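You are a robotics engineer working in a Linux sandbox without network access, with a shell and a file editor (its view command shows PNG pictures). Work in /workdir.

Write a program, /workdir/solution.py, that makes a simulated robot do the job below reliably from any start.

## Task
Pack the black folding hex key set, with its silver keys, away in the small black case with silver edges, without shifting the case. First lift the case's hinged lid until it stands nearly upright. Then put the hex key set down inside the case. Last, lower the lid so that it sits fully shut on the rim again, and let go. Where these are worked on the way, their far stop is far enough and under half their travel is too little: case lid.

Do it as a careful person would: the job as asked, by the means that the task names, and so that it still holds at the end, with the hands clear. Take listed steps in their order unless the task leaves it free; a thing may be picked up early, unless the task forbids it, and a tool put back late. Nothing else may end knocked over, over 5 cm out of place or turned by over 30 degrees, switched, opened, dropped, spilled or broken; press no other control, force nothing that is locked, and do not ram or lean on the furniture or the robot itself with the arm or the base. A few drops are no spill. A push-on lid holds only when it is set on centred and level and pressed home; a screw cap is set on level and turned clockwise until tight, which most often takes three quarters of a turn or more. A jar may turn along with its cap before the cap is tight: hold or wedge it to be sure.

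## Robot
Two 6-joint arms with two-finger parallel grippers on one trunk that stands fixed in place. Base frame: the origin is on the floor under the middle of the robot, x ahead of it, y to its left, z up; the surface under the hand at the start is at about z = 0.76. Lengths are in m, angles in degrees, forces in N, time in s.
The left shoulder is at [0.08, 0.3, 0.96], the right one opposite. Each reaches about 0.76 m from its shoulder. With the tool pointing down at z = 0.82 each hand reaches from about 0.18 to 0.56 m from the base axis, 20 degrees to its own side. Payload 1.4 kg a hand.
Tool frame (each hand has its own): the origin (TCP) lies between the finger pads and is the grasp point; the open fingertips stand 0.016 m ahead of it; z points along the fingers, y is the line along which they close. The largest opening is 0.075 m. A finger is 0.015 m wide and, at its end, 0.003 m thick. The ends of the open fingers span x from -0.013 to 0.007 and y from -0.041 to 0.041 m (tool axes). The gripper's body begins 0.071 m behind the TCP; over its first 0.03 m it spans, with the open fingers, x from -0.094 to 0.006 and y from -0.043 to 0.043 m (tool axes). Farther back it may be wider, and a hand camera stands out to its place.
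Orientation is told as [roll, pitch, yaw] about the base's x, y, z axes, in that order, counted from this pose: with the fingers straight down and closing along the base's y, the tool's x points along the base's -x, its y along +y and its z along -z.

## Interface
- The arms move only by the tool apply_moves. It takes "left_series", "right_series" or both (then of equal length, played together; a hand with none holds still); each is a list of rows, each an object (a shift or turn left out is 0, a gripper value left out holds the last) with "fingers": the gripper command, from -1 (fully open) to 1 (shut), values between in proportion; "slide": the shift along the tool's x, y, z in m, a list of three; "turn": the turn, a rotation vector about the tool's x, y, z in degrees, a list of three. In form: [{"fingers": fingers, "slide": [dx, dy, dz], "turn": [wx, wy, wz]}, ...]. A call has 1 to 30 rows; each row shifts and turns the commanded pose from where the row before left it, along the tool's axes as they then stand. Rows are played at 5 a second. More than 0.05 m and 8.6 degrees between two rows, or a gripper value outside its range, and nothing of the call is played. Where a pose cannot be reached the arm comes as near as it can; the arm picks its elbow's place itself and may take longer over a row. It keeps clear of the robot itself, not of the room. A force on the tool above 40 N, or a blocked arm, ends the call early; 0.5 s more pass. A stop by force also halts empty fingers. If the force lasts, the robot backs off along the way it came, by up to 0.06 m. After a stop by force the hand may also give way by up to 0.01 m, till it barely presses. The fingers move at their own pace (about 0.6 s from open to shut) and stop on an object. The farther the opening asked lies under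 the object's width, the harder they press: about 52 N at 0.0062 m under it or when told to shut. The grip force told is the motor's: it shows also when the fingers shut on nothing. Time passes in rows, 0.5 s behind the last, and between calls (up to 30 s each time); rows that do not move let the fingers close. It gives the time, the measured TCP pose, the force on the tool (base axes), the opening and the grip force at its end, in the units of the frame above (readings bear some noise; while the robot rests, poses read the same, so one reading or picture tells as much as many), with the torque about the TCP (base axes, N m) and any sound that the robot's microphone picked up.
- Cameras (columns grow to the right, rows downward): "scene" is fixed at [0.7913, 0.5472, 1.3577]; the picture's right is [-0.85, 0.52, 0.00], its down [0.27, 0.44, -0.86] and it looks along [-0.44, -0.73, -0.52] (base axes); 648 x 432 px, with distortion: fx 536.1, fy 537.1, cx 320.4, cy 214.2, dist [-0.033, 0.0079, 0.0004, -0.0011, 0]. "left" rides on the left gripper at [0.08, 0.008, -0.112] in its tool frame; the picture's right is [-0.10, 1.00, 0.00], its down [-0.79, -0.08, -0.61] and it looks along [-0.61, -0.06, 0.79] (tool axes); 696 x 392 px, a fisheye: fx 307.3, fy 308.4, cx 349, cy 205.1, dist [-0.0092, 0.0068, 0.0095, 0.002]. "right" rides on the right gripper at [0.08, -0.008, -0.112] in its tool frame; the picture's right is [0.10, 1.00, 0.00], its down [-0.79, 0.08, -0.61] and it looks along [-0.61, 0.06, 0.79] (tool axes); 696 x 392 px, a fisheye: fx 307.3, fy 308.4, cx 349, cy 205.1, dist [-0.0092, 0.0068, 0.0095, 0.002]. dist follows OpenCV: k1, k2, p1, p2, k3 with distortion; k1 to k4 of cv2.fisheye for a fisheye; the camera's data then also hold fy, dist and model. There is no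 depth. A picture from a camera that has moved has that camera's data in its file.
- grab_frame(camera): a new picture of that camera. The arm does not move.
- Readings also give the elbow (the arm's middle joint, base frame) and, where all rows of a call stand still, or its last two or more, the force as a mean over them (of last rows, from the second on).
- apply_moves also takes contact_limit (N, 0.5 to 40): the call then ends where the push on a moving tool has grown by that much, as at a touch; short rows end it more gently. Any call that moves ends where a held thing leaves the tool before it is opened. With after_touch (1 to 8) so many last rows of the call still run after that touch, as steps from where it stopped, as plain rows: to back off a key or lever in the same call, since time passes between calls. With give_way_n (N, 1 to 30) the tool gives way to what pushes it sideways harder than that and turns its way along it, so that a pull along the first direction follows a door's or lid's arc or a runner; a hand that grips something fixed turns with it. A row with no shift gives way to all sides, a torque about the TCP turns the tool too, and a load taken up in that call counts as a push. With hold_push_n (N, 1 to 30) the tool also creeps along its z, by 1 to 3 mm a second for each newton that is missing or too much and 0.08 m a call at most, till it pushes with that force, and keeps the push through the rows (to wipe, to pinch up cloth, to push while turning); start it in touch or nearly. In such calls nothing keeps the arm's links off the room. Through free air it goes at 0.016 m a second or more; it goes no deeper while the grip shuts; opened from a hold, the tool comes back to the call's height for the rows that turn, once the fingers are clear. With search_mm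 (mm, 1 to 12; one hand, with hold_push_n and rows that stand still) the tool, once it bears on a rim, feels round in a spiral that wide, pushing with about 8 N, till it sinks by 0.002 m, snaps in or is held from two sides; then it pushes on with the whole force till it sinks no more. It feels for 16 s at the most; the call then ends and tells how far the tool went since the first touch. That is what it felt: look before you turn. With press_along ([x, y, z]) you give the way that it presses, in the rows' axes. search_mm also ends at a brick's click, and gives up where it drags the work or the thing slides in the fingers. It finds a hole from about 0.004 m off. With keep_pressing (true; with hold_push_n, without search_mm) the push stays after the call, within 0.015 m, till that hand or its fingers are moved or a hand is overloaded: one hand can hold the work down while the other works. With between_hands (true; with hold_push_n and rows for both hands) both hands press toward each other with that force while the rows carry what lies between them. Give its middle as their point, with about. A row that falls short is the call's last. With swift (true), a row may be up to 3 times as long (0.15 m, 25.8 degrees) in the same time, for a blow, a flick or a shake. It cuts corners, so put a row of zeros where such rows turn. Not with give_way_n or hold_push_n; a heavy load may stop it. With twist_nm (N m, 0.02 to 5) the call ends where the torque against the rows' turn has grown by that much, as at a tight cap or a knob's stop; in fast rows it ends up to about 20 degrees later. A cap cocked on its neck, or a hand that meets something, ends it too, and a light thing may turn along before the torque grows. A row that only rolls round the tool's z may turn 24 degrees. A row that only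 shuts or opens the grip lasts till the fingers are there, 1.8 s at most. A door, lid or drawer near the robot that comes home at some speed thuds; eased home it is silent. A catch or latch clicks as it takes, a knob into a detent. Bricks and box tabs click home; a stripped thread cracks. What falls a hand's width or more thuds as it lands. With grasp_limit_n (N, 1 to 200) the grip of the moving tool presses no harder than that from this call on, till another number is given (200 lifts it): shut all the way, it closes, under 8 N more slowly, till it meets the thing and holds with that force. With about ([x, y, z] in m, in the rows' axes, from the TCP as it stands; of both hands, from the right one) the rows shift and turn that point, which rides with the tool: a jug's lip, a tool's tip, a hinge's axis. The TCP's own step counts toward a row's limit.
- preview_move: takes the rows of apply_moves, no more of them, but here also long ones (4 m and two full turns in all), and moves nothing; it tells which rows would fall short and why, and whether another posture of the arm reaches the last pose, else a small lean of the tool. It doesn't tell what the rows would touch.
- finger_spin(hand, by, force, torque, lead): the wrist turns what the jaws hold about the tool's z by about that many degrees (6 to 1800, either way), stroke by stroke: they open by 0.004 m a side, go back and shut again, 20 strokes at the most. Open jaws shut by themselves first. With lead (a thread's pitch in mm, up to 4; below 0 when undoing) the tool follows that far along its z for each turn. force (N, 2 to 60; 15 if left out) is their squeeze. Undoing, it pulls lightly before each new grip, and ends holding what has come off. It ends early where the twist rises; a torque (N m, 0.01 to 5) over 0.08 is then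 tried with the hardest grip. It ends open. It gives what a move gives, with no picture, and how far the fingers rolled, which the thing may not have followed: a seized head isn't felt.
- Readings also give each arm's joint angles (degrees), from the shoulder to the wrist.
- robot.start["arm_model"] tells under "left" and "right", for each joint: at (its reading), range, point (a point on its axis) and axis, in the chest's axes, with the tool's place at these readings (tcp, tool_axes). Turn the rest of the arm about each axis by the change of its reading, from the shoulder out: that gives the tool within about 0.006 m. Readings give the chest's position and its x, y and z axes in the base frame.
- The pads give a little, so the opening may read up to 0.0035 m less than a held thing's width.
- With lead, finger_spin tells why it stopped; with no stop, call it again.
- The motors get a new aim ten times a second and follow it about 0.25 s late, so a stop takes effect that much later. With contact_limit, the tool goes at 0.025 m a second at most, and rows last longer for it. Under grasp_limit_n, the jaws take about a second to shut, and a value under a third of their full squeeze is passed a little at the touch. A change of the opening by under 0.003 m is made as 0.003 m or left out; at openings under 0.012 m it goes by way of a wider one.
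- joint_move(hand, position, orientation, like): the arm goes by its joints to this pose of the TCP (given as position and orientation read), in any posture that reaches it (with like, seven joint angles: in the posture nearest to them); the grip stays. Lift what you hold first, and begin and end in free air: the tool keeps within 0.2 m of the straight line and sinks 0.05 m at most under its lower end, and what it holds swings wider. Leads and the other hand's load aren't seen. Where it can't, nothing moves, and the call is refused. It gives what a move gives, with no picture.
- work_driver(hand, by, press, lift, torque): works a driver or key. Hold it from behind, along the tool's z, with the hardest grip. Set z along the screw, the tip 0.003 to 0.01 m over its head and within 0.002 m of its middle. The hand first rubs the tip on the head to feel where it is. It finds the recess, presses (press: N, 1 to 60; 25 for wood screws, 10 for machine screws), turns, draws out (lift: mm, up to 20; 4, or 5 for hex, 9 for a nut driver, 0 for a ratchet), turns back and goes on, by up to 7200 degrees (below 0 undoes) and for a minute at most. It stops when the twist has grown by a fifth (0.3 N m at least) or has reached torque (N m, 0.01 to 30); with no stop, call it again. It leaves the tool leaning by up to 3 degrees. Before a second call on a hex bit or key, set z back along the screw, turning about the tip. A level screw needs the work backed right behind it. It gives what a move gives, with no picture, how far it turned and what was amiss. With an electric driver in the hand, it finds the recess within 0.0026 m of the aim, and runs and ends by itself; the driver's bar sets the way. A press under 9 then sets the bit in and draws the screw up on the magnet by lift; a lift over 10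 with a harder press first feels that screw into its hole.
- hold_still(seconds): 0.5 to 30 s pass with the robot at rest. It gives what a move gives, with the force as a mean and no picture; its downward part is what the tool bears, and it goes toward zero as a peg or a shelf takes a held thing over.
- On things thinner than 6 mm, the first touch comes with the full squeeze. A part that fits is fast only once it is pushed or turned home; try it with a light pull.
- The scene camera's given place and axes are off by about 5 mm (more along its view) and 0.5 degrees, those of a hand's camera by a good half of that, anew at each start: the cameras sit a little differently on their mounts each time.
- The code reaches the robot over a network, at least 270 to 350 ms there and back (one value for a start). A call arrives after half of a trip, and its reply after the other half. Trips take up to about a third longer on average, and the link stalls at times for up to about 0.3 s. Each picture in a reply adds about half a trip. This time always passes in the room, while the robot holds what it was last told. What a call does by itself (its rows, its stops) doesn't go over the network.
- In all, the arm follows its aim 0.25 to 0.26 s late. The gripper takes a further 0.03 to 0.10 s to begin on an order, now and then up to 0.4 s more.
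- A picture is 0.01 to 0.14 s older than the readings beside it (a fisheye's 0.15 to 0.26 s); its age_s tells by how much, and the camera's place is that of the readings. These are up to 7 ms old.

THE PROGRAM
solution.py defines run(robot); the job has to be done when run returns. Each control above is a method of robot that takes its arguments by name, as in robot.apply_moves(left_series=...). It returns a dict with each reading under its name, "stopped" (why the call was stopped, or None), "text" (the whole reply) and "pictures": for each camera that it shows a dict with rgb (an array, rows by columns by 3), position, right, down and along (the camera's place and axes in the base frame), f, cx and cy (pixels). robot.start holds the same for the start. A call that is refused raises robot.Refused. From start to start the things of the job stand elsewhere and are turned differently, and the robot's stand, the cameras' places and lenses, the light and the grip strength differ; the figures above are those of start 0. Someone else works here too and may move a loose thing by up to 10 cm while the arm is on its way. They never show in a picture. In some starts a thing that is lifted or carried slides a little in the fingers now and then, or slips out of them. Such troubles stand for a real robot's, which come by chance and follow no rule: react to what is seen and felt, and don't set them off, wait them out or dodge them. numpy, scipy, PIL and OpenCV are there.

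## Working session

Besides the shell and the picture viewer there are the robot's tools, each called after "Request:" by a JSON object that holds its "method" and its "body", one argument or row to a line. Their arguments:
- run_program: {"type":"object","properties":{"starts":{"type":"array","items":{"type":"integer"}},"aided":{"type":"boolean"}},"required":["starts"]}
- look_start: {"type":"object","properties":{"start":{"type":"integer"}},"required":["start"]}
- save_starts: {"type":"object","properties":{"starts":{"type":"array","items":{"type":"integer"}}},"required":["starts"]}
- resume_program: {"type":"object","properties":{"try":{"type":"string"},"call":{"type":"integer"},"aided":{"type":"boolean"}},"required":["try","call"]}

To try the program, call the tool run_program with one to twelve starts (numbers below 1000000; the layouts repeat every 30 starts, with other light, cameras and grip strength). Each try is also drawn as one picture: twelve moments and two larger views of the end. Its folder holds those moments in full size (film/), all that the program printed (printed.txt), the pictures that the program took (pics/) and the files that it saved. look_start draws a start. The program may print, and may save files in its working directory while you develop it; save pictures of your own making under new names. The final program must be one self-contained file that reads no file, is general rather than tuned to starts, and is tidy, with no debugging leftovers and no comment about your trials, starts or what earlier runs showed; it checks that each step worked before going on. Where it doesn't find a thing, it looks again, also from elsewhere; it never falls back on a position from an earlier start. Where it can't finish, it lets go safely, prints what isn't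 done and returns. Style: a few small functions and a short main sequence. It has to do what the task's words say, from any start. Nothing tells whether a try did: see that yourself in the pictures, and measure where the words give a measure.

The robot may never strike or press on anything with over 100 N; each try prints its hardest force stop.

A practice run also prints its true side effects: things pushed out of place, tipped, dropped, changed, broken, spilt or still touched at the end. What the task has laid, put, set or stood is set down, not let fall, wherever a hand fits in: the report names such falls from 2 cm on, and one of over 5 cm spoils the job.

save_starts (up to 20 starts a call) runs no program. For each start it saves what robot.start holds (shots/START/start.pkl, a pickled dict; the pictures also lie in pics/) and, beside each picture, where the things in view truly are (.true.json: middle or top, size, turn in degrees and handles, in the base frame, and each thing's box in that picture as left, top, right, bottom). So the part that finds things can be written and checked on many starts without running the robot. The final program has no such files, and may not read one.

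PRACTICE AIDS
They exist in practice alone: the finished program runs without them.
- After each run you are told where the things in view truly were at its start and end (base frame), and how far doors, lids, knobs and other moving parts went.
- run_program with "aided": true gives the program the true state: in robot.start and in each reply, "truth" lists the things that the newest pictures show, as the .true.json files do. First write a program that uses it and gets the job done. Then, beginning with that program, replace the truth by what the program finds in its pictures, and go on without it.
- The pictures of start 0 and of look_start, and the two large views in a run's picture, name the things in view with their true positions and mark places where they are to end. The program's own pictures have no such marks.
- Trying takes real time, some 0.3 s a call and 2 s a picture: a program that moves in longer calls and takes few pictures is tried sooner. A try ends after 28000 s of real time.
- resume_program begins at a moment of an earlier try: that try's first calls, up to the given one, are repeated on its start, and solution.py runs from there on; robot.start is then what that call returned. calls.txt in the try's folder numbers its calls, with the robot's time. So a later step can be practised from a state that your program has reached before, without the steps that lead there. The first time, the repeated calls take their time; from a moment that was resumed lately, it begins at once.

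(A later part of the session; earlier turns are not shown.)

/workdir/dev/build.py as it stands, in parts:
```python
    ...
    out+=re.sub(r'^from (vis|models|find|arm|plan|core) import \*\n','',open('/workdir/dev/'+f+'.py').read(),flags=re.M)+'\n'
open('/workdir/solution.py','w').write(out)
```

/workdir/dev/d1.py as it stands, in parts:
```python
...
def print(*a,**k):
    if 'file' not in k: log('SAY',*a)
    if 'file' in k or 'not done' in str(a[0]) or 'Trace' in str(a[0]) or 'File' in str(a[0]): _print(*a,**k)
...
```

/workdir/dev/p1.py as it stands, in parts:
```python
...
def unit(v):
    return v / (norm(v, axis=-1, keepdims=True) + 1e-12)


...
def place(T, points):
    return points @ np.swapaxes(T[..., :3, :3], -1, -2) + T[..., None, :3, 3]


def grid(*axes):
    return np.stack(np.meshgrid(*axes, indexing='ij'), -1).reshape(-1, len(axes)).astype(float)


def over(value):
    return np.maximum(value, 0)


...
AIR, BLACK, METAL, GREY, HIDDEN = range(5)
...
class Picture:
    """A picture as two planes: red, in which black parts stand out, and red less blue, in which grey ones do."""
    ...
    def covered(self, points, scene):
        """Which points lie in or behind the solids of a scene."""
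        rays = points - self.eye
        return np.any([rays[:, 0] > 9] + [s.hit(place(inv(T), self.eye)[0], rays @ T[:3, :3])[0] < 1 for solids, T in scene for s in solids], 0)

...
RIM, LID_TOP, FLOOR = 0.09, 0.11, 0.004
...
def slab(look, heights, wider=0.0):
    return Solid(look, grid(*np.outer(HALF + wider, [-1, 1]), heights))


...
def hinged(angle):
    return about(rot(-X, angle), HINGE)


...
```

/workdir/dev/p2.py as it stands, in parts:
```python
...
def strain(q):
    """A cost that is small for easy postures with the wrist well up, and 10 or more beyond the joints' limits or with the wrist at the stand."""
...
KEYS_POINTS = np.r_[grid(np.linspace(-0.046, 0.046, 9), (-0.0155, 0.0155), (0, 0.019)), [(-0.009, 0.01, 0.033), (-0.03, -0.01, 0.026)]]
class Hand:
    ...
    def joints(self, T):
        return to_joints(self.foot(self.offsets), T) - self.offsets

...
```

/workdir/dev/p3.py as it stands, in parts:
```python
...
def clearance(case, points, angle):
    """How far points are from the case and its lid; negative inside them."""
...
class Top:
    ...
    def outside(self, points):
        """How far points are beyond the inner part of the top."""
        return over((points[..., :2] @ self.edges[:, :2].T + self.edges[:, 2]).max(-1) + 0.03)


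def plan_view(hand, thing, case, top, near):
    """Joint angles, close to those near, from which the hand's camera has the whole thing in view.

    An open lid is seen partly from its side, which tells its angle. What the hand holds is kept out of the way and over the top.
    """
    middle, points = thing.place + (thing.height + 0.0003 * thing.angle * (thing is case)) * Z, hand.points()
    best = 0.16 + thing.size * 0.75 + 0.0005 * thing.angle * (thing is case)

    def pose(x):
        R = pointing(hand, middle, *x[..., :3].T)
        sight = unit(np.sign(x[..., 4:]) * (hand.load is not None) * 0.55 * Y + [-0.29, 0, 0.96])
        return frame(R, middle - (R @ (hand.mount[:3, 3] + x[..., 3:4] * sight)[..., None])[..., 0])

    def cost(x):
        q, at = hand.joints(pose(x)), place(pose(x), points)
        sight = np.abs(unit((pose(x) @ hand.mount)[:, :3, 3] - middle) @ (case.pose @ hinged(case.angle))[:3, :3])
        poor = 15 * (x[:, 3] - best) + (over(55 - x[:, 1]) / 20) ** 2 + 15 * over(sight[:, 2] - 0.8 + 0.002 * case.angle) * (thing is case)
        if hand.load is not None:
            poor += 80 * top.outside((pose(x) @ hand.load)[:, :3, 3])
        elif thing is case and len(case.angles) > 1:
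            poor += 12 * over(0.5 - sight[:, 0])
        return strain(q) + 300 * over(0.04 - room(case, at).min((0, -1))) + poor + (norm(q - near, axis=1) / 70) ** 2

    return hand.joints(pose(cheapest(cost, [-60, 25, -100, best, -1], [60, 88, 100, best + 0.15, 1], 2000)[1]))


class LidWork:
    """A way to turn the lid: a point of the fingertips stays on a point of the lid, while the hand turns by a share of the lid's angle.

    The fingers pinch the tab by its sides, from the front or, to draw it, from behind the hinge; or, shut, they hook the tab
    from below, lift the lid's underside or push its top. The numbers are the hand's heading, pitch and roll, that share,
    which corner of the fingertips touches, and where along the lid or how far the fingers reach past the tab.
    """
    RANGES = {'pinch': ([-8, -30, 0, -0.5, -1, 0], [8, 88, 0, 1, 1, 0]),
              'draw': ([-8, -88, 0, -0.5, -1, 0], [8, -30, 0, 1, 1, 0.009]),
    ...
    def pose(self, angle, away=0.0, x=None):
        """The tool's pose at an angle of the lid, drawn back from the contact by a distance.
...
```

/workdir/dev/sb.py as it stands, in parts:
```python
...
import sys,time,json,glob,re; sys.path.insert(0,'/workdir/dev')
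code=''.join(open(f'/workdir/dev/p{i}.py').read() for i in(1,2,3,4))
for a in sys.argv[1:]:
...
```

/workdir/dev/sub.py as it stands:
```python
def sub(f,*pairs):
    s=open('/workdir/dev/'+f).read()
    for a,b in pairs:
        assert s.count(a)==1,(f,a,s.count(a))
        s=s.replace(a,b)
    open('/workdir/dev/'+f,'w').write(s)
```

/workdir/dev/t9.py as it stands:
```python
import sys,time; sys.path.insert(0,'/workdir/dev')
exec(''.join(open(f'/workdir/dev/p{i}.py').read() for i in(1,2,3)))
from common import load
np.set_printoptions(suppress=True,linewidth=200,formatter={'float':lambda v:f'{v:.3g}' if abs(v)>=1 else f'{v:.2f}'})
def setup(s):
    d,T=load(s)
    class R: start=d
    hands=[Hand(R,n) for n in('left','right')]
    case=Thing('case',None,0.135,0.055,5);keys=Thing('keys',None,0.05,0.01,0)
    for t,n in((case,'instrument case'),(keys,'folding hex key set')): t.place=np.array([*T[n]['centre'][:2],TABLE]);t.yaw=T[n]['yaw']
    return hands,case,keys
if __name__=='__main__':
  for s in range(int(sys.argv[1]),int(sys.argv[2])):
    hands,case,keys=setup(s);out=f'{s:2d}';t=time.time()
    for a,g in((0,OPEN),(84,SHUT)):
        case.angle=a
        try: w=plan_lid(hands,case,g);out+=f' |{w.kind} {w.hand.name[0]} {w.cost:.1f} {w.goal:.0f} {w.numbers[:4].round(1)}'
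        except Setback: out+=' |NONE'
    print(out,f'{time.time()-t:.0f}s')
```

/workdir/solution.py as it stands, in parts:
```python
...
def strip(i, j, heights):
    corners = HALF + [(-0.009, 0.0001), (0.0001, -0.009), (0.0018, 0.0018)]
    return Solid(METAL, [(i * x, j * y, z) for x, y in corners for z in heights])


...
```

```bash
cd /workdir/dev; export OMP_NUM_THREADS=1 OPENBLAS_NUM_THREADS=1; mkdir -p old/045 && cp p?.py old/045/
python3 - <<'E'
from sub import sub
sub('p3.py',
("""    An open lid is seen partly from its side, which tells its angle. What the hand holds is kept out of the way and over the top.
""","""    An open lid is seen partly from its side, which tells its angle, and the case must not hide the hex key set.
    What the hand holds is kept out of the way and over the top.
"""),
("""        q, at = hand.joints(pose(x)), place(pose(x), points)
        sight = np.abs(unit((pose(x) @ hand.mount)[:, :3, 3] - middle) @ (case.pose @ hinged(case.angle))[:3, :3])
        poor = 15 * (x[:, 3] - best) + (over(55 - x[:, 1]) / 20) ** 2 + 15 * over(sight[:, 2] - 0.8 + 0.002 * case.angle) * (thing is case)
        if hand.load is not None:
            poor += 80 * top.outside((pose(x) @ hand.load)[:, :3, 3])
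        elif thing is case and len(case.angles) > 1:
""","""        q, at, eye = hand.joints(pose(x)), place(pose(x), points), (pose(x) @ hand.mount)[:, :3, 3]
        sight = np.abs(unit(eye - middle) @ (case.pose @ hinged(case.angle))[:3, :3])
        poor = 15 * (x[:, 3] - best) + (over(55 - x[:, 1]) / 20) ** 2 + 15 * over(sight[:, 2] - 0.8 + 0.002 * case.angle) * (thing is case)
        if thing is not case:
            rays = np.linspace(place(thing.pose, grid((-0.046, 0.046), (-0.015, 0.015), [0.015])), eye[:, None], 12)
            poor += 500 * over(0.008 - clearance(case, rays, case.angle)).max(0).mean(-1)
        elif hand.load is not None:
            poor += 80 * top.outside((pose(x) @ hand.load)[:, :3, 3])
        elif len(case.angles) > 1:
"""))
E
cat > t83.py <<'E'
from t9 import *
import re
src=open('/workdir/dev/old/045/p3.py').read()
old=src[src.index('def plan_view'):src.index('class LidWork')].replace('def plan_view','def plan_view0')
exec(old)
for s in range(30):
    hands,case,keys=setup(s);out=f'{s:2d}'
    for ang in (0,84):
        case.angle=ang
        for hand in ([min(hands,key=lambda h:norm(h.root-keys.place))] if ang==0 else hands):
            for f in (plan_view0,plan_view):
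                t=time.time()
                q=f(hand,keys,case,None,hand.read)
                eye=(hand.pose(q)@hand.mount)[:3,3]
                pic=type('P',(),{'eye':eye})
                parts=((0,RIM,0),(RIM-.004,LID_TOP,ang))
                hid=Picture.covered(pic,place(keys.pose,KEYS_POINTS),[([slab(HIDDEN,(lo,hi+.004),.004)],case.pose@hinged(a)) for lo,hi,a in parts]).mean()
                out+=f' {hid:.2f}/{strain(q):.1f}'
            out+=' |'
    print(out,flush=True)
E
python3 t83.py
```

```text
 0 0.00/0.0 0.00/0.0 | 0.00/0.0 0.00/0.0 | 0.00/0.0 0.00/0.0 |
 1 0.03/0.0 0.03/0.0 | 0.00/0.0 0.00/0.0 | 0.00/0.0 0.00/0.0 |
 2 0.00/0.0 0.00/0.0 | 0.00/0.0 0.00/0.0 | 0.00/0.0 0.00/0.0 |
 3 0.00/0.0 0.00/0.0 | 0.00/0.0 0.00/0.0 | 0.00/0.0 0.00/0.0 |
 4 0.00/0.0 0.00/0.0 | 0.00/0.0 0.00/0.0 | 0.00/0.0 0.00/0.0 |
 5 0.00/0.0 0.00/0.0 | 0.00/0.0 0.00/0.0 | 0.00/0.0 0.00/0.0 |
 6 0.00/0.0 0.00/0.0 | 0.00/0.0 0.00/0.0 | 0.00/0.0 0.00/0.0 |
 7 0.00/0.0 0.00/0.0 | 0.00/0.0 0.00/0.0 | 0.00/0.0 0.00/0.0 |
 8 0.00/0.0 0.00/0.0 | 0.00/0.0 0.00/0.0 | 0.00/0.0 0.00/0.0 |
 9 0.00/0.0 0.00/0.0 | 0.00/0.0 0.00/0.0 | 0.00/0.0 0.00/0.0 |
10 0.00/0.0 0.00/0.0 | 0.00/0.0 0.00/0.0 | 0.00/0.0 0.00/0.0 |
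11 0.00/0.0 0.00/0.0 | 0.00/0.0 0.00/0.0 | 0.00/0.0 0.00/0.0 |
12 0.00/0.0 0.00/0.0 | 0.00/0.0 0.00/0.0 | 0.00/0.0 0.00/0.0 |
13 0.00/0.0 0.00/0.0 | 0.00/0.0 0.00/0.0 | 0.00/0.0 0.00/0.0 |
14 0.00/0.0 0.00/0.0 | 0.00/0.0 0.00/0.0 | 0.00/0.0 0.00/0.0 |
15 0.00/0.0 0.00/0.0 | 0.00/0.0 0.00/0.0 | 0.00/0.0 0.00/0.0 |
16 0.00/0.0 0.00/0.0 | 0.00/0.0 0.00/0.0 | 0.00/0.0 0.00/0.0 |
17 0.00/0.0 0.00/0.0 | 0.00/0.0 0.00/0.0 | 0.00/0.0 0.00/0.0 |
18 0.00/0.0 0.00/0.0 | 0.00/0.0 0.00/0.0 | 0.00/0.0 0.00/0.0 |
19 0.00/0.0 0.00/0.0 | 0.00/0.0 0.00/0.0 | 0.00/0.0 0.00/0.0 |
20 0.00/0.0 0.00/0.0 | 0.00/0.0 0.00/0.0 | 0.00/0.0 0.00/0.0 |
21 0.00/0.0 0.00/0.0 | 0.00/0.0 0.00/0.0 | 0.00/0.0 0.00/0.0 |
22 0.79/0.0 0.05/0.0 | 0.00/0.0 0.00/0.0 | 0.26/0.0 0.05/0.0 |
23 0.00/0.0 0.00/0.0 | 0.00/0.0 0.00/0.0 | 0.00/0.0 0.00/0.0 |
24 0.00/0.0 0.00/0.0 | 0.00/0.0 0.00/0.0 | 0.74/0.0 0.05/0.0 |
25 0.00/0.0 0.00/0.0 | 0.00/0.0 0.00/0.0 | 0.00/0.0 0.00/0.0 |
26 0.00/0.0 0.00/0.0 | 0.00/0.0 0.00/0.0 | 0.00/0.0 0.00/0.0 |
27 0.00/0.0 0.00/0.0 | 0.00/0.0 0.00/0.0 | 0.00/0.0 0.00/0.0 |
28 0.00/0.0 0.00/0.0 | 0.00/0.0 0.00/0.0 | 0.00/0.0 0.00/0.0 |
29 0.00/0.0 0.00/0.0 | 0.00/0.0 0.00/0.0 | 0.00/0.0 0.00/0.0 |
```

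```bash
cd /workdir; cat > dev/final.sh <<'E'
cd /workdir
python3 - <<'P'
import re
parts=[open(f'dev/p{i}.py').read().strip('\n') for i in (1,2,3,4)]
s='\n\n\n'.join(parts)+'\n'
s=re.sub(r'\n{4,}','\n\n\n',s)
open('solution.py','w').write(s)
print(len(s.split('\n')),'lines')
P
python3 -m py_compile solution.py; python3 -m pyflakes solution.py 2>/dev/null
E
sh dev/final.sh; mkdir -p dev/old/046; cp dev/p?.py dev/old/046; cp solution.py dev/old/046/final.py; cat dev/chk.py
```

```text
1263 lines
# montage per try: last scene picture of the program (lid open), first hand picture after it, last film frame
import sys,glob,cv2,numpy as np,os,re
rows=[]
for d in sys.argv[1:]:
    pics=sorted(glob.glob(d+'/pics/*.png'))
    sc=[p for p in pics if 'scene' in p][-1]
    after=[p for p in pics if p>sc and 'scene' not in p][:1] or [sc]
    last=sorted(glob.glob(d+'/film/*.png'))[-1]
    ims=[]
    for f in [sc]+after+[last]:
        im=cv2.imread(f);im=cv2.resize(im,(330,200),interpolation=cv2.INTER_AREA) if f!=after[0] else cv2.resize((255*(im/255.)**0.6).astype(np.uint8)[:,100:600],(255,200),interpolation=cv2.INTER_AREA)
        ims.append(im)
    r=np.hstack(ims);r=cv2.resize(r,(915,200));cv2.putText(r,d.split('/')[-1],(5,15),0,0.5,(0,255,0),2);rows.append(r)
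while len(rows)%2: rows.append(rows[0]*0)
cv2.imwrite('viz/a.png',np.vstack([np.hstack(rows[i:i+2]) for i in range(0,len(rows),2)]))
```

Request:
{"method": "run_program", "body": {
  "starts": [400,401,402,403,404,405,406,407,408,409,410,411]
}}

```text
start 400: the program ran to its end; ended at 414 s after 182 calls; force stops 0; side effects: none; picture: runs/046_start400/film.png
truly, at the start (base frame, m): case lid middle [0.606, -0.124, 0.861], turned to -0.0 degrees (shut 0.0, open 88.0); folding hex key set middle [0.474, -0.072, 0.77], turned -57.0 degrees; instrument case middle [0.606, -0.124, 0.805], turned 71.0 degrees; mode switch middle [0.491, -0.386, 0.823], slid to 0.0 (shut 0.0, open 0.016); cycle key middle [0.518, -0.356, 0.82], slid to -0.0 (shut 0.0, open 0.003); close key middle [0.541, -0.333, 0.82], slid to -0.0 (shut 0.0, open 0.003); printed wedge middle [0.347, -0.204, 0.764], turned -135.0 degrees; driver power switch middle [0.52, -0.416, 0.823], slid to 0.0 (shut 0.0, open 0.016); open key middle [0.564, -0.31, 0.82], slid to -0.0 (shut 0.0, open 0.003); claw driver middle [0.537, -0.368, 0.788], turned -135.0 degrees; steel base plate middle [0.39, -0.491, 0.766], turned -135.0 degrees; thickest hex key middle [0.47, -0.079, 0.779], turned to 3.8 degrees (shut 0.0, open 180.0); thick hex key middle [0.477, -0.079, 0.781], turned to 9.0 degrees (shut 0.0, open 180.0); thin hex key middle [0.484, -0.079, 0.782], turned to 13.0 degrees (shut 0.0, open 180.0); thinnest hex key middle [0.489, -0.08, 0.782], turned to 17.0 degrees (shut 0.0, open 180.0); wooden test cylinder middle [0.689, -0.414, 0.815], turned -135.0 degrees
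truly, at the end (base frame, m): case lid middle [0.602, -0.124, 0.861], turned to -0.0 degrees (shut 0.0, open 88.0); folding hex key set middle [0.606, -0.136, 0.775], turned 59.0 degrees; instrument case middle [0.602, -0.124, 0.805], turned 70.0 degrees; mode switch middle [0.491, -0.386, 0.823], slid to 0.0 (shut 0.0, open 0.016); printed wedge middle [0.347, -0.204, 0.764], turned -135.0 degrees; cycle key middle [0.518, -0.356, 0.82], slid to -0.0 (shut 0.0, open 0.003); close key middle [0.541, -0.333, 0.82], slid to -0.0 (shut 0.0, open 0.003); driver power switch middle [0.52, -0.416, 0.823], slid to 0.0 (shut 0.0, open 0.016); open key middle [0.564, -0.31, 0.82], slid to -0.0 (shut 0.0, open 0.003); steel base plate middle [0.39, -0.491, 0.766], turned -135.0 degrees; claw driver middle [0.537, -0.368, 0.788], turned -135.0 degrees
truly, parts that move: case lid turns from 0 (shut) to 88 (open) degrees: -0 at the start, -0 to 88 on the way, -0 at the end; mode switch slides from 0 (shut) to 16 (open) mm: 0 at the start, 0 to 0 on the way, 0 at the end; cycle key slides from 0 (shut) to 3 (open) mm: -0 at the start, -0 to -0 on the way, -0 at the end; close key slides from 0 (shut) to 3 (open) mm: -0 at the start, -0 to -0 on the way, -0 at the end; driver power switch slides from 0 (shut) to 16 (open) mm: 0 at the start, 0 to 0 on the way, 0 at the end; open key slides from 0 (shut) to 3 (open) mm: -0 at the start, -0 to -0 on the way, -0 at the end; thickest hex key turns from 0 (shut) to 180 (open) degrees: 3.8 at the start, -0 to 3.8 on the way, -0 at the end; thick hex key turns from 0 (shut) to 180 (open) degrees: 9 at the start, 6.1 to 9 on the way, 6.1 at the end
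opening the lid: stopped in row 7 (right hand): the held thing left the tool; the commanded pose is now the measured one

start 401: the program ran to its end; ended at 407 s after 178 calls; force stops 0; side effects: none; picture: runs/046_start401/film.png
truly, at the start (base frame, m): case lid middle [0.708, 0.055, 0.861], turned to -0.0 degrees (shut 0.0, open 88.0); folding hex key set middle [0.53, 0.107, 0.77], turned -9.0 degrees; instrument case middle [0.708, 0.054, 0.805], turned -146.0 degrees; mode switch middle [0.455, -0.351, 0.823], slid to 0.0 (shut 0.0, open 0.016); cycle key middle [0.482, -0.321, 0.82], slid to -0.0 (shut 0.0, open 0.003); close key middle [0.506, -0.298, 0.82], slid to -0.0 (shut 0.0, open 0.003); driver power switch middle [0.485, -0.38, 0.823], slid to 0.0 (shut 0.0, open 0.016); claw driver middle [0.502, -0.332, 0.788], turned -135.0 degrees; open key middle [0.529, -0.274, 0.82], slid to -0.0 (shut 0.0, open 0.003); printed wedge middle [0.312, -0.169, 0.764], turned -135.0 degrees; steel base plate middle [0.354, -0.456, 0.766], turned -135.0 degrees; thinnest hex key middle [0.546, 0.113, 0.782], turned to 17.0 degrees (shut 0.0, open 180.0); thin hex key middle [0.541, 0.11, 0.782], turned to 13.0 degrees (shut 0.0, open 180.0); thick hex key middle [0.537, 0.105, 0.781], turned to 9.0 degrees (shut 0.0, open 180.0); thickest hex key middle [0.532, 0.099, 0.779], turned to 3.8 degrees (shut 0.0, open 180.0); wooden test cylinder middle [0.654, -0.378, 0.815], turned -135.0 degrees
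truly, at the end (base frame, m): case lid middle [0.709, 0.053, 0.861], turned to -0.0 degrees (shut 0.0, open 88.0); folding hex key set middle [0.71, 0.054, 0.78], turned 44.0 degrees; instrument case middle [0.709, 0.053, 0.805], turned -148.0 degrees; mode switch middle [0.455, -0.351, 0.823], slid to 0.0 (shut 0.0, open 0.016); cycle key middle [0.482, -0.321, 0.82], slid to -0.0 (shut 0.0, open 0.003); driver power switch middle [0.485, -0.38, 0.823], slid to 0.0 (shut 0.0, open 0.016); close key middle [0.506, -0.298, 0.82], slid to -0.0 (shut 0.0, open 0.003); printed wedge middle [0.312, -0.169, 0.764], turned -135.0 degrees; open key middle [0.529, -0.274, 0.82], slid to -0.0 (shut 0.0, open 0.003); steel base plate middle [0.354, -0.456, 0.766], turned -135.0 degrees; claw driver middle [0.502, -0.332, 0.788], turned -135.0 degrees; plain carton middle [0.413, -0.694, 1.02], turned -107.0 degrees; wooden test cylinder middle [0.654, -0.378, 0.815], turned -135.0 degrees; supply carton middle [0.423, -0.689, 0.894], turned -107.0 degrees; flat mailer middle [0.439, -0.612, 0.781], turned -107.0 degrees
truly, parts that move: case lid turns from 0 (shut) to 88 (open) degrees: -0 at the start, -0 to 88 on the way, -0 at the end; mode switch slides from 0 (shut) to 16 (open) mm: 0 at the start, 0 to 0 on the way, 0 at the end; cycle key slides from 0 (shut) to 3 (open) mm: -0 at the start, -0 to -0 on the way, -0 at the end; close key slides from 0 (shut) to 3 (open) mm: -0 at the start, -0 to -0 on the way, -0 at the end; driver power switch slides from 0 (shut) to 16 (open) mm: 0 at the start, 0 to 0 on the way, 0 at the end; open key slides from 0 (shut) to 3 (open) mm: -0 at the start, -0 to -0 on the way, -0 at the end; thinnest hex key turns from 0 (shut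) to 180 (open) degrees: 17 at the start, 16.8 to 17 on the way, 16.8 at the end; thin hex key turns from 0 (shut) to 180 (open) degrees: 13 at the start, 12.6 to 13 on the way, 12.6 at the end

start 402: the program ran to its end; ended at 388 s after 180 calls; force stops 0; side effects: none; picture: runs/046_start402/film.png
truly, at the start (base frame, m): case lid middle [0.392, -0.253, 0.861], turned to -0.0 degrees (shut 0.0, open 88.0); folding hex key set middle [0.381, -0.124, 0.77], turned -163.0 degrees; instrument case middle [0.392, -0.253, 0.805], turned -135.0 degrees; mode switch middle [0.42, -0.386, 0.823], slid to 0.0 (shut 0.0, open 0.016); printed wedge middle [0.276, -0.204, 0.764], turned -135.0 degrees; cycle key middle [0.447, -0.356, 0.82], slid to -0.0 (shut 0.0, open 0.003); close key middle [0.47, -0.333, 0.82], slid to -0.0 (shut 0.0, open 0.003); driver power switch middle [0.45, -0.416, 0.823], slid to 0.0 (shut 0.0, open 0.016); claw driver middle [0.467, -0.368, 0.788], turned -135.0 degrees; open key middle [0.494, -0.31, 0.82], slid to -0.0 (shut 0.0, open 0.003); thinnest hex key middle [0.37, -0.137, 0.782], turned to 17.0 degrees (shut 0.0, open 180.0); thin hex key middle [0.372, -0.131, 0.782], turned to 13.0 degrees (shut 0.0, open 180.0); thick hex key middle [0.374, -0.125, 0.781], turned to 9.0 degrees (shut 0.0, open 180.0); thickest hex key middle [0.375, -0.118, 0.779], turned to 3.8 degrees (shut 0.0, open 180.0); steel base plate middle [0.319, -0.491, 0.766], turned -135.0 degrees; wooden test cylinder middle [0.619, -0.414, 0.815], turned -135.0 degrees
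truly, at the end (base frame, m): case lid middle [0.389, -0.251, 0.861], turned to -0.0 degrees (shut 0.0, open 88.0); folding hex key set middle [0.399, -0.253, 0.775], turned -134.0 degrees; instrument case middle [0.389, -0.251, 0.805], turned -134.0 degrees; mode switch middle [0.42, -0.386, 0.823], slid to 0.0 (shut 0.0, open 0.016); cycle key middle [0.447, -0.356, 0.82], slid to -0.0 (shut 0.0, open 0.003); thinnest hex key middle [0.395, -0.27, 0.787], turned to 16.7 degrees (shut 0.0, open 180.0); thin hex key middle [0.394, -0.264, 0.787], turned to 12.5 degrees (shut 0.0, open 180.0); thick hex key middle [0.393, -0.258, 0.785], turned to 7.4 degrees (shut 0.0, open 180.0); close key middle [0.47, -0.333, 0.82], slid to -0.0 (shut 0.0, open 0.003); thickest hex key middle [0.391, -0.251, 0.782], turned to -0.0 degrees (shut 0.0, open 180.0); driver power switch middle [0.45, -0.416, 0.823], slid to 0.0 (shut 0.0, open 0.016); open key middle [0.494, -0.31, 0.82], slid to -0.0 (shut 0.0, open 0.003); printed wedge middle [0.276, -0.204, 0.764], turned -135.0 degrees; claw driver middle [0.467, -0.368, 0.788], turned -135.0 degrees; steel base plate middle [0.319, -0.491, 0.766], turned -135.0 degrees; wooden test cylinder middle [0.619, -0.414, 0.815], turned -135.0 degrees
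truly, parts that move: case lid turns from 0 (shut) to 88 (open) degrees: -0 at the start, -0 to 88 on the way, -0 at the end; mode switch slides from 0 (shut) to 16 (open) mm: 0 at the start, 0 to 0 on the way, 0 at the end; cycle key slides from 0 (shut) to 3 (open) mm: -0 at the start, -0 to -0 on the way, -0 at the end; close key slides from 0 (shut) to 3 (open) mm: -0 at the start, -0 to -0 on the way, -0 at the end; driver power switch slides from 0 (shut) to 16 (open) mm: 0 at the start, 0 to 0 on the way, 0 at the end; open key slides from 0 (shut) to 3 (open) mm: -0 at the start, -0 to -0 on the way, -0 at the end; thinnest hex key turns from 0 (shut) to 180 (open) degrees: 17 at the start, 16.7 to 17 on the way, 16.7 at the end; thin hex key turns from 0 (shut) to 180 (open) degrees: 13 at the start, 12.5 to 13 on the way, 12.5 at the end

start 403: the program ran to its end; ended at 405 s after 181 calls; force stops 0; side effects: none; picture: runs/046_start403/film.png
truly, at the start (base frame, m): case lid middle [0.589, -0.03, 0.861], turned to -0.0 degrees (shut 0.0, open 88.0); folding hex key set middle [0.61, 0.122, 0.77], turned -18.0 degrees; instrument case middle [0.589, -0.03, 0.805], turned -30.0 degrees; mode switch middle [0.455, -0.351, 0.823], slid to 0.0 (shut 0.0, open 0.016); cycle key middle [0.482, -0.321, 0.82], slid to -0.0 (shut 0.0, open 0.003); close key middle [0.506, -0.298, 0.82], slid to -0.0 (shut 0.0, open 0.003); driver power switch middle [0.485, -0.38, 0.823], slid to 0.0 (shut 0.0, open 0.016); claw driver middle [0.502, -0.332, 0.788], turned -135.0 degrees; open key middle [0.529, -0.274, 0.82], slid to -0.0 (shut 0.0, open 0.003); steel base plate middle [0.354, -0.456, 0.766], turned -135.0 degrees; printed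 wedge middle [0.312, -0.169, 0.764], turned -135.0 degrees; wooden test cylinder middle [0.654, -0.378, 0.815], turned -135.0 degrees; thickest hex key middle [0.611, 0.114, 0.779], turned to 3.8 degrees (shut 0.0, open 180.0); thick hex key middle [0.617, 0.119, 0.781], turned to 9.0 degrees (shut 0.0, open 180.0); thin hex key middle [0.622, 0.122, 0.782], turned to 13.0 degrees (shut 0.0, open 180.0); thinnest hex key middle [0.626, 0.126, 0.782], turned to 17.0 degrees (shut 0.0, open 180.0)
truly, at the end (base frame, m): case lid middle [0.587, -0.029, 0.861], turned to -0.0 degrees (shut 0.0, open 88.0); instrument case middle [0.588, -0.029, 0.805], turned -30.0 degrees; mode switch middle [0.455, -0.351, 0.823], slid to 0.0 (shut 0.0, open 0.016); cycle key middle [0.482, -0.321, 0.82], slid to -0.0 (shut 0.0, open 0.003); driver power switch middle [0.485, -0.38, 0.823], slid to 0.0 (shut 0.0, open 0.016); close key middle [0.506, -0.298, 0.82], slid to -0.0 (shut 0.0, open 0.003); printed wedge middle [0.312, -0.169, 0.764], turned -135.0 degrees; open key middle [0.529, -0.274, 0.82], slid to -0.0 (shut 0.0, open 0.003); steel base plate middle [0.354, -0.456, 0.766], turned -135.0 degrees; claw driver middle [0.502, -0.332, 0.788], turned -135.0 degrees; plain carton middle [0.413, -0.694, 1.02], turned -107.0 degrees
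truly, parts that move: case lid turns from 0 (shut) to 88 (open) degrees: -0 at the start, -0 to 88 on the way, -0 at the end; mode switch slides from 0 (shut) to 16 (open) mm: 0 at the start, 0 to 0 on the way, 0 at the end; cycle key slides from 0 (shut) to 3 (open) mm: -0 at the start, -0 to -0 on the way, -0 at the end; close key slides from 0 (shut) to 3 (open) mm: -0 at the start, -0 to -0 on the way, -0 at the end; driver power switch slides from 0 (shut) to 16 (open) mm: 0 at the start, 0 to 0 on the way, 0 at the end; open key slides from 0 (shut) to 3 (open) mm: -0 at the start, -0 to -0 on the way, -0 at the end; thickest hex key turns from 0 (shut) to 180 (open) degrees: 3.8 at the start, -0 to 3.8 on the way, -0 at the end; thick hex key turns from 0 (shut) to 180 (open) degrees: 9 at the start, 6.8 to 9 on the way, 6.8 at the end

start 404: the program ran to its end; ended at 391 s after 186 calls; force stops 0; side effects: none; picture: runs/046_start404/film.png
truly, at the start (base frame, m): case lid middle [0.649, 0.075, 0.861], turned to -0.0 degrees (shut 0.0, open 88.0); folding hex key set middle [0.665, 0.285, 0.77], turned 20.0 degrees; instrument case middle [0.649, 0.075, 0.805], turned -71.0 degrees; mode switch middle [0.42, -0.315, 0.823], slid to 0.0 (shut 0.0, open 0.016); cycle key middle [0.447, -0.286, 0.82], slid to -0.0 (shut 0.0, open 0.003); driver power switch middle [0.45, -0.345, 0.823], slid to 0.0 (shut 0.0, open 0.016); close key middle [0.47, -0.262, 0.82], slid to -0.0 (shut 0.0, open 0.003); claw driver middle [0.467, -0.297, 0.788], turned -135.0 degrees; open key middle [0.494, -0.239, 0.82], slid to -0.0 (shut 0.0, open 0.003); steel base plate middle [0.319, -0.421, 0.766], turned -135.0 degrees; wooden test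 cylinder middle [0.619, -0.343, 0.815], turned -135.0 degrees; printed wedge middle [0.276, -0.134, 0.764], turned -135.0 degrees; thickest hex key middle [0.672, 0.28, 0.779], turned to 3.8 degrees (shut 0.0, open 180.0); thick hex key middle [0.673, 0.287, 0.781], turned to 9.0 degrees (shut 0.0, open 180.0); flat mailer middle [0.403, -0.576, 0.781], turned -107.0 degrees; thin hex key middle [0.674, 0.293, 0.782], turned to 13.0 degrees (shut 0.0, open 180.0)
truly, at the end (base frame, m): case lid middle [0.649, 0.076, 0.861], turned to -0.0 degrees (shut 0.0, open 88.0); instrument case middle [0.649, 0.076, 0.805], turned -71.0 degrees; mode switch middle [0.42, -0.315, 0.823], slid to 0.0 (shut 0.0, open 0.016); cycle key middle [0.447, -0.286, 0.82], slid to -0.0 (shut 0.0, open 0.003); driver power switch middle [0.45, -0.345, 0.823], slid to 0.0 (shut 0.0, open 0.016); close key middle [0.47, -0.262, 0.82], slid to -0.0 (shut 0.0, open 0.003); open key middle [0.494, -0.239, 0.82], slid to -0.0 (shut 0.0, open 0.003); steel base plate middle [0.319, -0.421, 0.766], turned -135.0 degrees; claw driver middle [0.467, -0.297, 0.788], turned -135.0 degrees; printed wedge middle [0.276, -0.134, 0.764], turned -135.0 degrees; plain carton middle [0.378, -0.658, 1.02], turned -107.0 degrees; supply carton middle [0.388, -0.654, 0.894], turned -107.0 degrees; flat mailer middle [0.403, -0.576, 0.781], turned -107.0 degrees; wooden test cylinder middle [0.619, -0.343, 0.815], turned -135.0 degrees; driver mains cord middle [0.667, -0.416, 0.917]
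truly, parts that move: case lid turns from 0 (shut) to 88 (open) degrees: -0 at the start, -0 to 88 on the way, -0 at the end; mode switch slides from 0 (shut) to 16 (open) mm: 0 at the start, 0 to 0 on the way, 0 at the end; cycle key slides from 0 (shut) to 3 (open) mm: -0 at the start, -0 to -0 on the way, -0 at the end; driver power switch slides from 0 (shut) to 16 (open) mm: 0 at the start, 0 to 0 on the way, 0 at the end; close key slides from 0 (shut) to 3 (open) mm: -0 at the start, -0 to -0 on the way, -0 at the end; open key slides from 0 (shut) to 3 (open) mm: -0 at the start, -0 to -0 on the way, -0 at the end; thickest hex key turns from 0 (shut) to 180 (open) degrees: 3.8 at the start, -0 to 3.8 on the way, -0 at the end; thick hex key turns from 0 (shut) to 180 (open) degrees: 9 at the start, 6.4 to 9 on the way, 6.4 at the end

start 405: the program ran to its end; ended at 390 s after 185 calls; force stops 0; side effects: none; picture: runs/046_start405/film.png
truly, at the start (base frame, m): case lid middle [0.678, 0.178, 0.861], turned to -0.0 degrees (shut 0.0, open 88.0); folding hex key set middle [0.559, 0.034, 0.77], turned 23.0 degrees; instrument case middle [0.678, 0.177, 0.805], turned 177.0 degrees; mode switch middle [0.455, -0.351, 0.823], slid to 0.0 (shut 0.0, open 0.016); cycle key middle [0.482, -0.321, 0.82], slid to -0.0 (shut 0.0, open 0.003); close key middle [0.506, -0.298, 0.82], slid to -0.0 (shut 0.0, open 0.003); driver power switch middle [0.485, -0.38, 0.823], slid to 0.0 (shut 0.0, open 0.016); claw driver middle [0.502, -0.332, 0.788], turned -135.0 degrees; open key middle [0.529, -0.274, 0.82], slid to -0.0 (shut 0.0, open 0.003); printed wedge middle [0.312, -0.169, 0.764], turned -135.0 degrees; steel base plate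 middle [0.354, -0.456, 0.766], turned -135.0 degrees; wooden test cylinder middle [0.654, -0.378, 0.815], turned -135.0 degrees; thinnest hex key middle [0.569, 0.048, 0.782], turned to 17.0 degrees (shut 0.0, open 180.0); flat mailer middle [0.439, -0.612, 0.781], turned -107.0 degrees; thin hex key middle [0.567, 0.042, 0.782], turned to 13.0 degrees (shut 0.0, open 180.0); thick hex key middle [0.566, 0.036, 0.781], turned to 9.0 degrees (shut 0.0, open 180.0)
truly, at the end (base frame, m): case lid middle [0.679, 0.176, 0.861], turned to -0.0 degrees (shut 0.0, open 88.0); instrument case middle [0.679, 0.176, 0.805], turned 177.0 degrees; mode switch middle [0.455, -0.351, 0.823], slid to 0.0 (shut 0.0, open 0.016); cycle key middle [0.482, -0.321, 0.82], slid to -0.0 (shut 0.0, open 0.003); driver power switch middle [0.485, -0.38, 0.823], slid to 0.0 (shut 0.0, open 0.016); close key middle [0.506, -0.298, 0.82], slid to -0.0 (shut 0.0, open 0.003); printed wedge middle [0.312, -0.169, 0.764], turned -135.0 degrees; open key middle [0.529, -0.274, 0.82], slid to -0.0 (shut 0.0, open 0.003); steel base plate middle [0.354, -0.456, 0.766], turned -135.0 degrees; claw driver middle [0.502, -0.332, 0.788], turned -135.0 degrees; plain carton middle [0.413, -0.694, 1.02], turned -107.0 degrees
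truly, parts that move: case lid turns from 0 (shut) to 88 (open) degrees: -0 at the start, -0 to 88 on the way, -0 at the end; mode switch slides from 0 (shut) to 16 (open) mm: 0 at the start, 0 to 0 on the way, 0 at the end; cycle key slides from 0 (shut) to 3 (open) mm: -0 at the start, -0 to -0 on the way, -0 at the end; close key slides from 0 (shut) to 3 (open) mm: -0 at the start, -0 to -0 on the way, -0 at the end; driver power switch slides from 0 (shut) to 16 (open) mm: 0 at the start, 0 to 0 on the way, 0 at the end; open key slides from 0 (shut) to 3 (open) mm: -0 at the start, -0 to -0 on the way, -0 at the end; thinnest hex key turns from 0 (shut) to 180 (open) degrees: 17 at the start, 16.7 to 17 on the way, 16.7 at the end; thin hex key turns from 0 (shut) to 180 (open) degrees: 13 at the start, 12.4 to 13 on the way, 12.4 at the end

start 406: the program ran to its end; ended at 553 s after 233 calls; force stops 0; side effects: none; picture: runs/046_start406/film.png
truly, at the start (base frame, m): case lid middle [0.442, -0.029, 0.861], turned to -0.0 degrees (shut 0.0, open 88.0); folding hex key set middle [0.308, -0.088, 0.77], turned -167.0 degrees; instrument case middle [0.442, -0.029, 0.805], turned -71.0 degrees; cycle key middle [0.412, -0.321, 0.82], slid to -0.0 (shut 0.0, open 0.003); close key middle [0.435, -0.298, 0.82], slid to -0.0 (shut 0.0, open 0.003); mode switch middle [0.385, -0.351, 0.823], slid to 0.0 (shut 0.0, open 0.016); open key middle [0.458, -0.274, 0.82], slid to -0.0 (shut 0.0, open 0.003); driver power switch middle [0.414, -0.38, 0.823], slid to 0.0 (shut 0.0, open 0.016); claw driver middle [0.431, -0.332, 0.788], turned -135.0 degrees; wooden test cylinder middle [0.583, -0.378, 0.815], turned -135.0 degrees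; steel base plate middle [0.284, -0.456, 0.766], turned -135.0 degrees; printed wedge middle [0.241, -0.169, 0.764], turned -135.0 degrees; thinnest hex key middle [0.295, -0.1, 0.782], turned to 17.0 degrees (shut 0.0, open 180.0); thin hex key middle [0.298, -0.095, 0.782], turned to 13.0 degrees (shut 0.0, open 180.0); thick hex key middle [0.3, -0.089, 0.781], turned to 9.0 degrees (shut 0.0, open 180.0); thickest hex key middle [0.302, -0.082, 0.779], turned to 3.8 degrees (shut 0.0, open 180.0)
truly, at the end (base frame, m): case lid middle [0.438, -0.024, 0.861], turned to -0.0 degrees (shut 0.0, open 88.0); instrument case middle [0.438, -0.025, 0.805], turned -73.0 degrees; mode switch middle [0.385, -0.351, 0.823], slid to 0.0 (shut 0.0, open 0.016); cycle key middle [0.412, -0.321, 0.82], slid to -0.0 (shut 0.0, open 0.003); driver power switch middle [0.414, -0.38, 0.823], slid to 0.0 (shut 0.0, open 0.016); close key middle [0.435, -0.298, 0.82], slid to -0.0 (shut 0.0, open 0.003); open key middle [0.458, -0.274, 0.82], slid to -0.0 (shut 0.0, open 0.003); claw driver middle [0.431, -0.332, 0.788], turned -135.0 degrees; printed wedge middle [0.241, -0.169, 0.764], turned -135.0 degrees; steel base plate middle [0.284, -0.456, 0.766], turned -135.0 degrees; plain carton middle [0.342, -0.694, 1.02], turned -107.0 degrees; wooden test cylinder middle [0.583, -0.378, 0.815], turned -135.0 degrees; driver mains cord middle [0.631, -0.451, 0.917]; supply carton middle [0.352, -0.689, 0.894], turned -107.0 degrees; flat mailer middle [0.368, -0.612, 0.781], turned -107.0 degrees
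truly, parts that move: case lid turns from 0 (shut) to 88 (open) degrees: -0 at the start, -0 to 88 on the way, -0 at the end; cycle key slides from 0 (shut) to 3 (open) mm: -0 at the start, -0 to -0 on the way, -0 at the end; close key slides from 0 (shut) to 3 (open) mm: -0 at the start, -0 to -0 on the way, -0 at the end; mode switch slides from 0 (shut) to 16 (open) mm: 0 at the start, 0 to 0 on the way, 0 at the end; open key slides from 0 (shut) to 3 (open) mm: -0 at the start, -0 to -0 on the way, -0 at the end; driver power switch slides from 0 (shut) to 16 (open) mm: 0 at the start, 0 to 0 on the way, 0 at the end; thinnest hex key turns from 0 (shut) to 180 (open) degrees: 17 at the start, 16.6 to 17 on the way, 16.6 at the end; thin hex key turns from 0 (shut) to 180 (open) degrees: 13 at the start, 12.5 to 13 on the way, 12.5 at the end
opening the lid: stopped in row 3 (right hand): the held thing left the tool; the commanded pose is now the measured one
opening the lid: the fingers missed the tab
opening the lid: stopped in row 5 (left hand): the held thing left the tool; the commanded pose is now the measured one
opening the lid: stopped in row 1 (left hand): the held thing left the tool; the commanded pose is now the measured one
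opening the lid: stopped in row 4 (left hand): the held thing left the tool; the commanded pose is now the measured one

start 407: the program ran to its end; ended at 485 s after 222 calls; force stops 0; side effects: none; picture: runs/046_start407/film.png
truly, at the start (base frame, m): case lid middle [0.706, 0.033, 0.861], turned to -0.0 degrees (shut 0.0, open 88.0); folding hex key set middle [0.602, 0.121, 0.77], turned -87.0 degrees; instrument case middle [0.706, 0.033, 0.805], turned -102.0 degrees; cycle key middle [0.518, -0.356, 0.82], slid to -0.0 (shut 0.0, open 0.003); close key middle [0.541, -0.333, 0.82], slid to -0.0 (shut 0.0, open 0.003); printed wedge middle [0.347, -0.204, 0.764], turned -135.0 degrees; open key middle [0.564, -0.31, 0.82], slid to -0.0 (shut 0.0, open 0.003); claw driver middle [0.537, -0.368, 0.788], turned -135.0 degrees; steel base plate middle [0.39, -0.491, 0.766], turned -135.0 degrees; thickest hex key middle [0.595, 0.117, 0.779], turned to 3.8 degrees (shut 0.0, open 180.0); thick hex key middle [0.601, 0.113, 0.781], turned to 9.0 degrees (shut 0.0, open 180.0); thin hex key middle [0.607, 0.11, 0.782], turned to 13.0 degrees (shut 0.0, open 180.0); thinnest hex key middle [0.611, 0.107, 0.782], turned to 17.0 degrees (shut 0.0, open 180.0); wooden test cylinder middle [0.689, -0.414, 0.815], turned -135.0 degrees; flat mailer middle [0.474, -0.647, 0.781], turned -107.0 degrees; driver mains cord middle [0.737, -0.487, 0.917]
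truly, at the end (base frame, m): case lid middle [0.761, 0.096, 0.861], turned to -0.0 degrees (shut 0.0, open 88.0); instrument case middle [0.761, 0.096, 0.805], turned -103.0 degrees; printed wedge middle [0.347, -0.204, 0.764], turned -135.0 degrees; mode switch middle [0.491, -0.386, 0.823], slid to 0.0 (shut 0.0, open 0.016); cycle key middle [0.518, -0.356, 0.82], slid to -0.0 (shut 0.0, open 0.003); close key middle [0.541, -0.333, 0.82], slid to -0.0 (shut 0.0, open 0.003); driver power switch middle [0.52, -0.416, 0.823], slid to 0.0 (shut 0.0, open 0.016); open key middle [0.564, -0.31, 0.82], slid to -0.0 (shut 0.0, open 0.003); steel base plate middle [0.39, -0.491, 0.766], turned -135.0 degrees; claw driver middle [0.537, -0.368, 0.788], turned -135.0 degrees
truly, parts that move: case lid turns from 0 (shut) to 88 (open) degrees: -0 at the start, -0 to 82.7 on the way, -0 at the end; cycle key slides from 0 (shut) to 3 (open) mm: -0 at the start, -0 to -0 on the way, -0 at the end; close key slides from 0 (shut) to 3 (open) mm: -0 at the start, -0 to -0 on the way, -0 at the end; open key slides from 0 (shut) to 3 (open) mm: -0 at the start, -0 to -0 on the way, -0 at the end; thickest hex key turns from 0 (shut) to 180 (open) degrees: 3.8 at the start, -0 to 3.8 on the way, -0 at the end; thick hex key turns from 0 (shut) to 180 (open) degrees: 9 at the start, 6.3 to 9 on the way, 6.3 at the end; thin hex key turns from 0 (shut) to 180 (open) degrees: 13 at the start, 12.4 to 13 on the way, 12.4 at the end; thinnest hex key turns from 0 (shut) to 180 (open) degrees: 17 at the start, 16.7 to 17 on the way, 16.7 at the end
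opening the lid: the case was not clearly seen from close by
opening the lid: the case has been moved

start 408: the program ran to its end; ended at 433 s after 181 calls; force stops 0; side effects: none; picture: runs/046_start408/film.png
truly, at the start (base frame, m): case lid middle [0.532, 0.017, 0.861], turned to -0.0 degrees (shut 0.0, open 88.0); folding hex key set middle [0.391, -0.057, 0.77], turned -123.0 degrees; instrument case middle [0.532, 0.017, 0.805], turned 72.0 degrees; cycle key middle [0.412, -0.321, 0.82], slid to -0.0 (shut 0.0, open 0.003); close key middle [0.435, -0.298, 0.82], slid to -0.0 (shut 0.0, open 0.003); mode switch middle [0.385, -0.351, 0.823], slid to 0.0 (shut 0.0, open 0.016); open key middle [0.458, -0.274, 0.82], slid to -0.0 (shut 0.0, open 0.003); driver power switch middle [0.414, -0.38, 0.823], slid to 0.0 (shut 0.0, open 0.016); claw driver middle [0.431, -0.332, 0.788], turned -135.0 degrees; wooden test cylinder middle [0.583, -0.378, 0.815], turned -135.0 degrees; steel base plate middle [0.284, -0.456, 0.766], turned -135.0 degrees; printed wedge middle [0.241, -0.169, 0.764], turned -135.0 degrees; thinnest hex key middle [0.39, -0.074, 0.782], turned to 17.0 degrees (shut 0.0, open 180.0); thin hex key middle [0.389, -0.069, 0.782], turned to 13.0 degrees (shut 0.0, open 180.0); thick hex key middle [0.386, -0.063, 0.781], turned to 9.0 degrees (shut 0.0, open 180.0); thickest hex key middle [0.383, -0.057, 0.779], turned to 3.8 degrees (shut 0.0, open 180.0)
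truly, at the end (base frame, m): case lid middle [0.524, 0.022, 0.861], turned to -0.0 degrees (shut 0.0, open 88.0); instrument case middle [0.524, 0.022, 0.805], turned 68.0 degrees; mode switch middle [0.385, -0.351, 0.823], slid to 0.0 (shut 0.0, open 0.016); cycle key middle [0.412, -0.321, 0.82], slid to -0.0 (shut 0.0, open 0.003); driver power switch middle [0.414, -0.38, 0.823], slid to 0.0 (shut 0.0, open 0.016); close key middle [0.435, -0.298, 0.82], slid to -0.0 (shut 0.0, open 0.003); open key middle [0.458, -0.274, 0.82], slid to -0.0 (shut 0.0, open 0.003); claw driver middle [0.431, -0.332, 0.788], turned -135.0 degrees; printed wedge middle [0.241, -0.169, 0.764], turned -135.0 degrees; steel base plate middle [0.284, -0.456, 0.766], turned -135.0 degrees; plain carton middle [0.342, -0.694, 1.02], turned -107.0 degrees; wooden test cylinder middle [0.583, -0.378, 0.815], turned -135.0 degrees; driver mains cord middle [0.631, -0.451, 0.917]; supply carton middle [0.352, -0.689, 0.894], turned -107.0 degrees; flat mailer middle [0.368, -0.612, 0.781], turned -107.0 degrees
truly, parts that move: case lid turns from 0 (shut) to 88 (open) degrees: -0 at the start, -0 to 88 on the way, -0 at the end; cycle key slides from 0 (shut) to 3 (open) mm: -0 at the start, -0 to -0 on the way, -0 at the end; close key slides from 0 (shut) to 3 (open) mm: -0 at the start, -0 to -0 on the way, -0 at the end; mode switch slides from 0 (shut) to 16 (open) mm: 0 at the start, 0 to 0 on the way, 0 at the end; open key slides from 0 (shut) to 3 (open) mm: -0 at the start, -0 to -0 on the way, -0 at the end; driver power switch slides from 0 (shut) to 16 (open) mm: 0 at the start, 0 to 0 on the way, 0 at the end; thinnest hex key turns from 0 (shut) to 180 (open) degrees: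 17 at the start, 16.7 to 17 on the way, 16.7 at the end; thin hex key turns from 0 (shut) to 180 (open) degrees: 13 at the start, 12.3 to 13 on the way, 12.3 at the end
opening the lid: stopped in row 10 (left hand): the held thing left the tool; the commanded pose is now the measured one

start 409: the program ran to its end; ended at 399 s after 172 calls; force stops 0; side effects: none; picture: runs/046_start409/film.png
truly, at the start (base frame, m): case lid middle [0.601, -0.072, 0.861], turned to -0.0 degrees (shut 0.0, open 88.0); folding hex key set middle [0.398, -0.009, 0.77], turned 1.0 degrees; instrument case middle [0.601, -0.072, 0.805], turned 28.0 degrees; mode switch middle [0.455, -0.351, 0.823], slid to 0.0 (shut 0.0, open 0.016); cycle key middle [0.482, -0.321, 0.82], slid to -0.0 (shut 0.0, open 0.003); close key middle [0.506, -0.298, 0.82], slid to -0.0 (shut 0.0, open 0.003); driver power switch middle [0.485, -0.38, 0.823], slid to 0.0 (shut 0.0, open 0.016); claw driver middle [0.502, -0.332, 0.788], turned -135.0 degrees; open key middle [0.529, -0.274, 0.82], slid to -0.0 (shut 0.0, open 0.003); printed wedge middle [0.312, -0.169, 0.764], turned -135.0 degrees; steel base plate middle [0.354, -0.456, 0.766], turned -135.0 degrees; wooden test cylinder middle [0.654, -0.378, 0.815], turned -135.0 degrees; thickest hex key middle [0.402, -0.016, 0.779], turned to 3.8 degrees (shut 0.0, open 180.0); thick hex key middle [0.406, -0.01, 0.781], turned to 9.0 degrees (shut 0.0, open 180.0); thin hex key middle [0.409, -0.004, 0.782], turned to 13.0 degrees (shut 0.0, open 180.0); thinnest hex key middle [0.413, 0.0, 0.782], turned to 17.0 degrees (shut 0.0, open 180.0)
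truly, at the end (base frame, m): case lid middle [0.634, -0.019, 0.861], turned to -0.0 degrees (shut 0.0, open 88.0); instrument case middle [0.634, -0.019, 0.805], turned 30.0 degrees; mode switch middle [0.455, -0.351, 0.823], slid to 0.0 (shut 0.0, open 0.016); cycle key middle [0.482, -0.321, 0.82], slid to -0.0 (shut 0.0, open 0.003); driver power switch middle [0.485, -0.38, 0.823], slid to 0.0 (shut 0.0, open 0.016); close key middle [0.506, -0.298, 0.82], slid to -0.0 (shut 0.0, open 0.003); printed wedge middle [0.312, -0.169, 0.764], turned -135.0 degrees; open key middle [0.529, -0.274, 0.82], slid to -0.0 (shut 0.0, open 0.003); steel base plate middle [0.354, -0.456, 0.766], turned -135.0 degrees; claw driver middle [0.502, -0.332, 0.788], turned -135.0 degrees; plain carton middle [0.413, -0.694, 1.02], turned -107.0 degrees
truly, parts that move: case lid turns from 0 (shut) to 88 (open) degrees: -0 at the start, -0 to 88 on the way, -0 at the end; mode switch slides from 0 (shut) to 16 (open) mm: 0 at the start, 0 to 0 on the way, 0 at the end; cycle key slides from 0 (shut) to 3 (open) mm: -0 at the start, -0 to -0 on the way, -0 at the end; close key slides from 0 (shut) to 3 (open) mm: -0 at the start, -0 to -0 on the way, -0 at the end; driver power switch slides from 0 (shut) to 16 (open) mm: 0 at the start, 0 to 0 on the way, 0 at the end; open key slides from 0 (shut) to 3 (open) mm: -0 at the start, -0 to -0 on the way, -0 at the end; thickest hex key turns from 0 (shut) to 180 (open) degrees: 3.8 at the start, -0 to 3.8 on the way, -0 at the end; thick hex key turns from 0 (shut) to 180 (open) degrees: 9 at the start, 7 to 9 on the way, 7 at the end
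opening the lid: stopped in row 9 (left hand): the held thing left the tool; the commanded pose is now the measured one

start 410: the program ran to its end; ended at 407 s after 180 calls; force stops 0; side effects: none; picture: runs/046_start410/film.png
truly, at the start (base frame, m): case lid middle [0.682, 0.116, 0.861], turned to -0.0 degrees (shut 0.0, open 88.0); folding hex key set middle [0.501, 0.076, 0.77], turned 6.0 degrees; instrument case middle [0.682, 0.117, 0.805], turned 62.0 degrees; mode switch middle [0.42, -0.315, 0.823], slid to 0.0 (shut 0.0, open 0.016); cycle key middle [0.447, -0.286, 0.82], slid to -0.0 (shut 0.0, open 0.003); driver power switch middle [0.45, -0.345, 0.823], slid to 0.0 (shut 0.0, open 0.016); close key middle [0.47, -0.262, 0.82], slid to -0.0 (shut 0.0, open 0.003); claw driver middle [0.467, -0.297, 0.788], turned -135.0 degrees; open key middle [0.494, -0.239, 0.82], slid to -0.0 (shut 0.0, open 0.003); steel base plate middle [0.319, -0.421, 0.766], turned -135.0 degrees; wooden test cylinder middle [0.619, -0.343, 0.815], turned -135.0 degrees; printed wedge middle [0.276, -0.134, 0.764], turned -135.0 degrees; thinnest hex key middle [0.515, 0.086, 0.782], turned to 17.0 degrees (shut 0.0, open 180.0); thin hex key middle [0.512, 0.081, 0.782], turned to 13.0 degrees (shut 0.0, open 180.0); thick hex key middle [0.509, 0.076, 0.781], turned to 9.0 degrees (shut 0.0, open 180.0); thickest hex key middle [0.506, 0.069, 0.779], turned to 3.8 degrees (shut 0.0, open 180.0)
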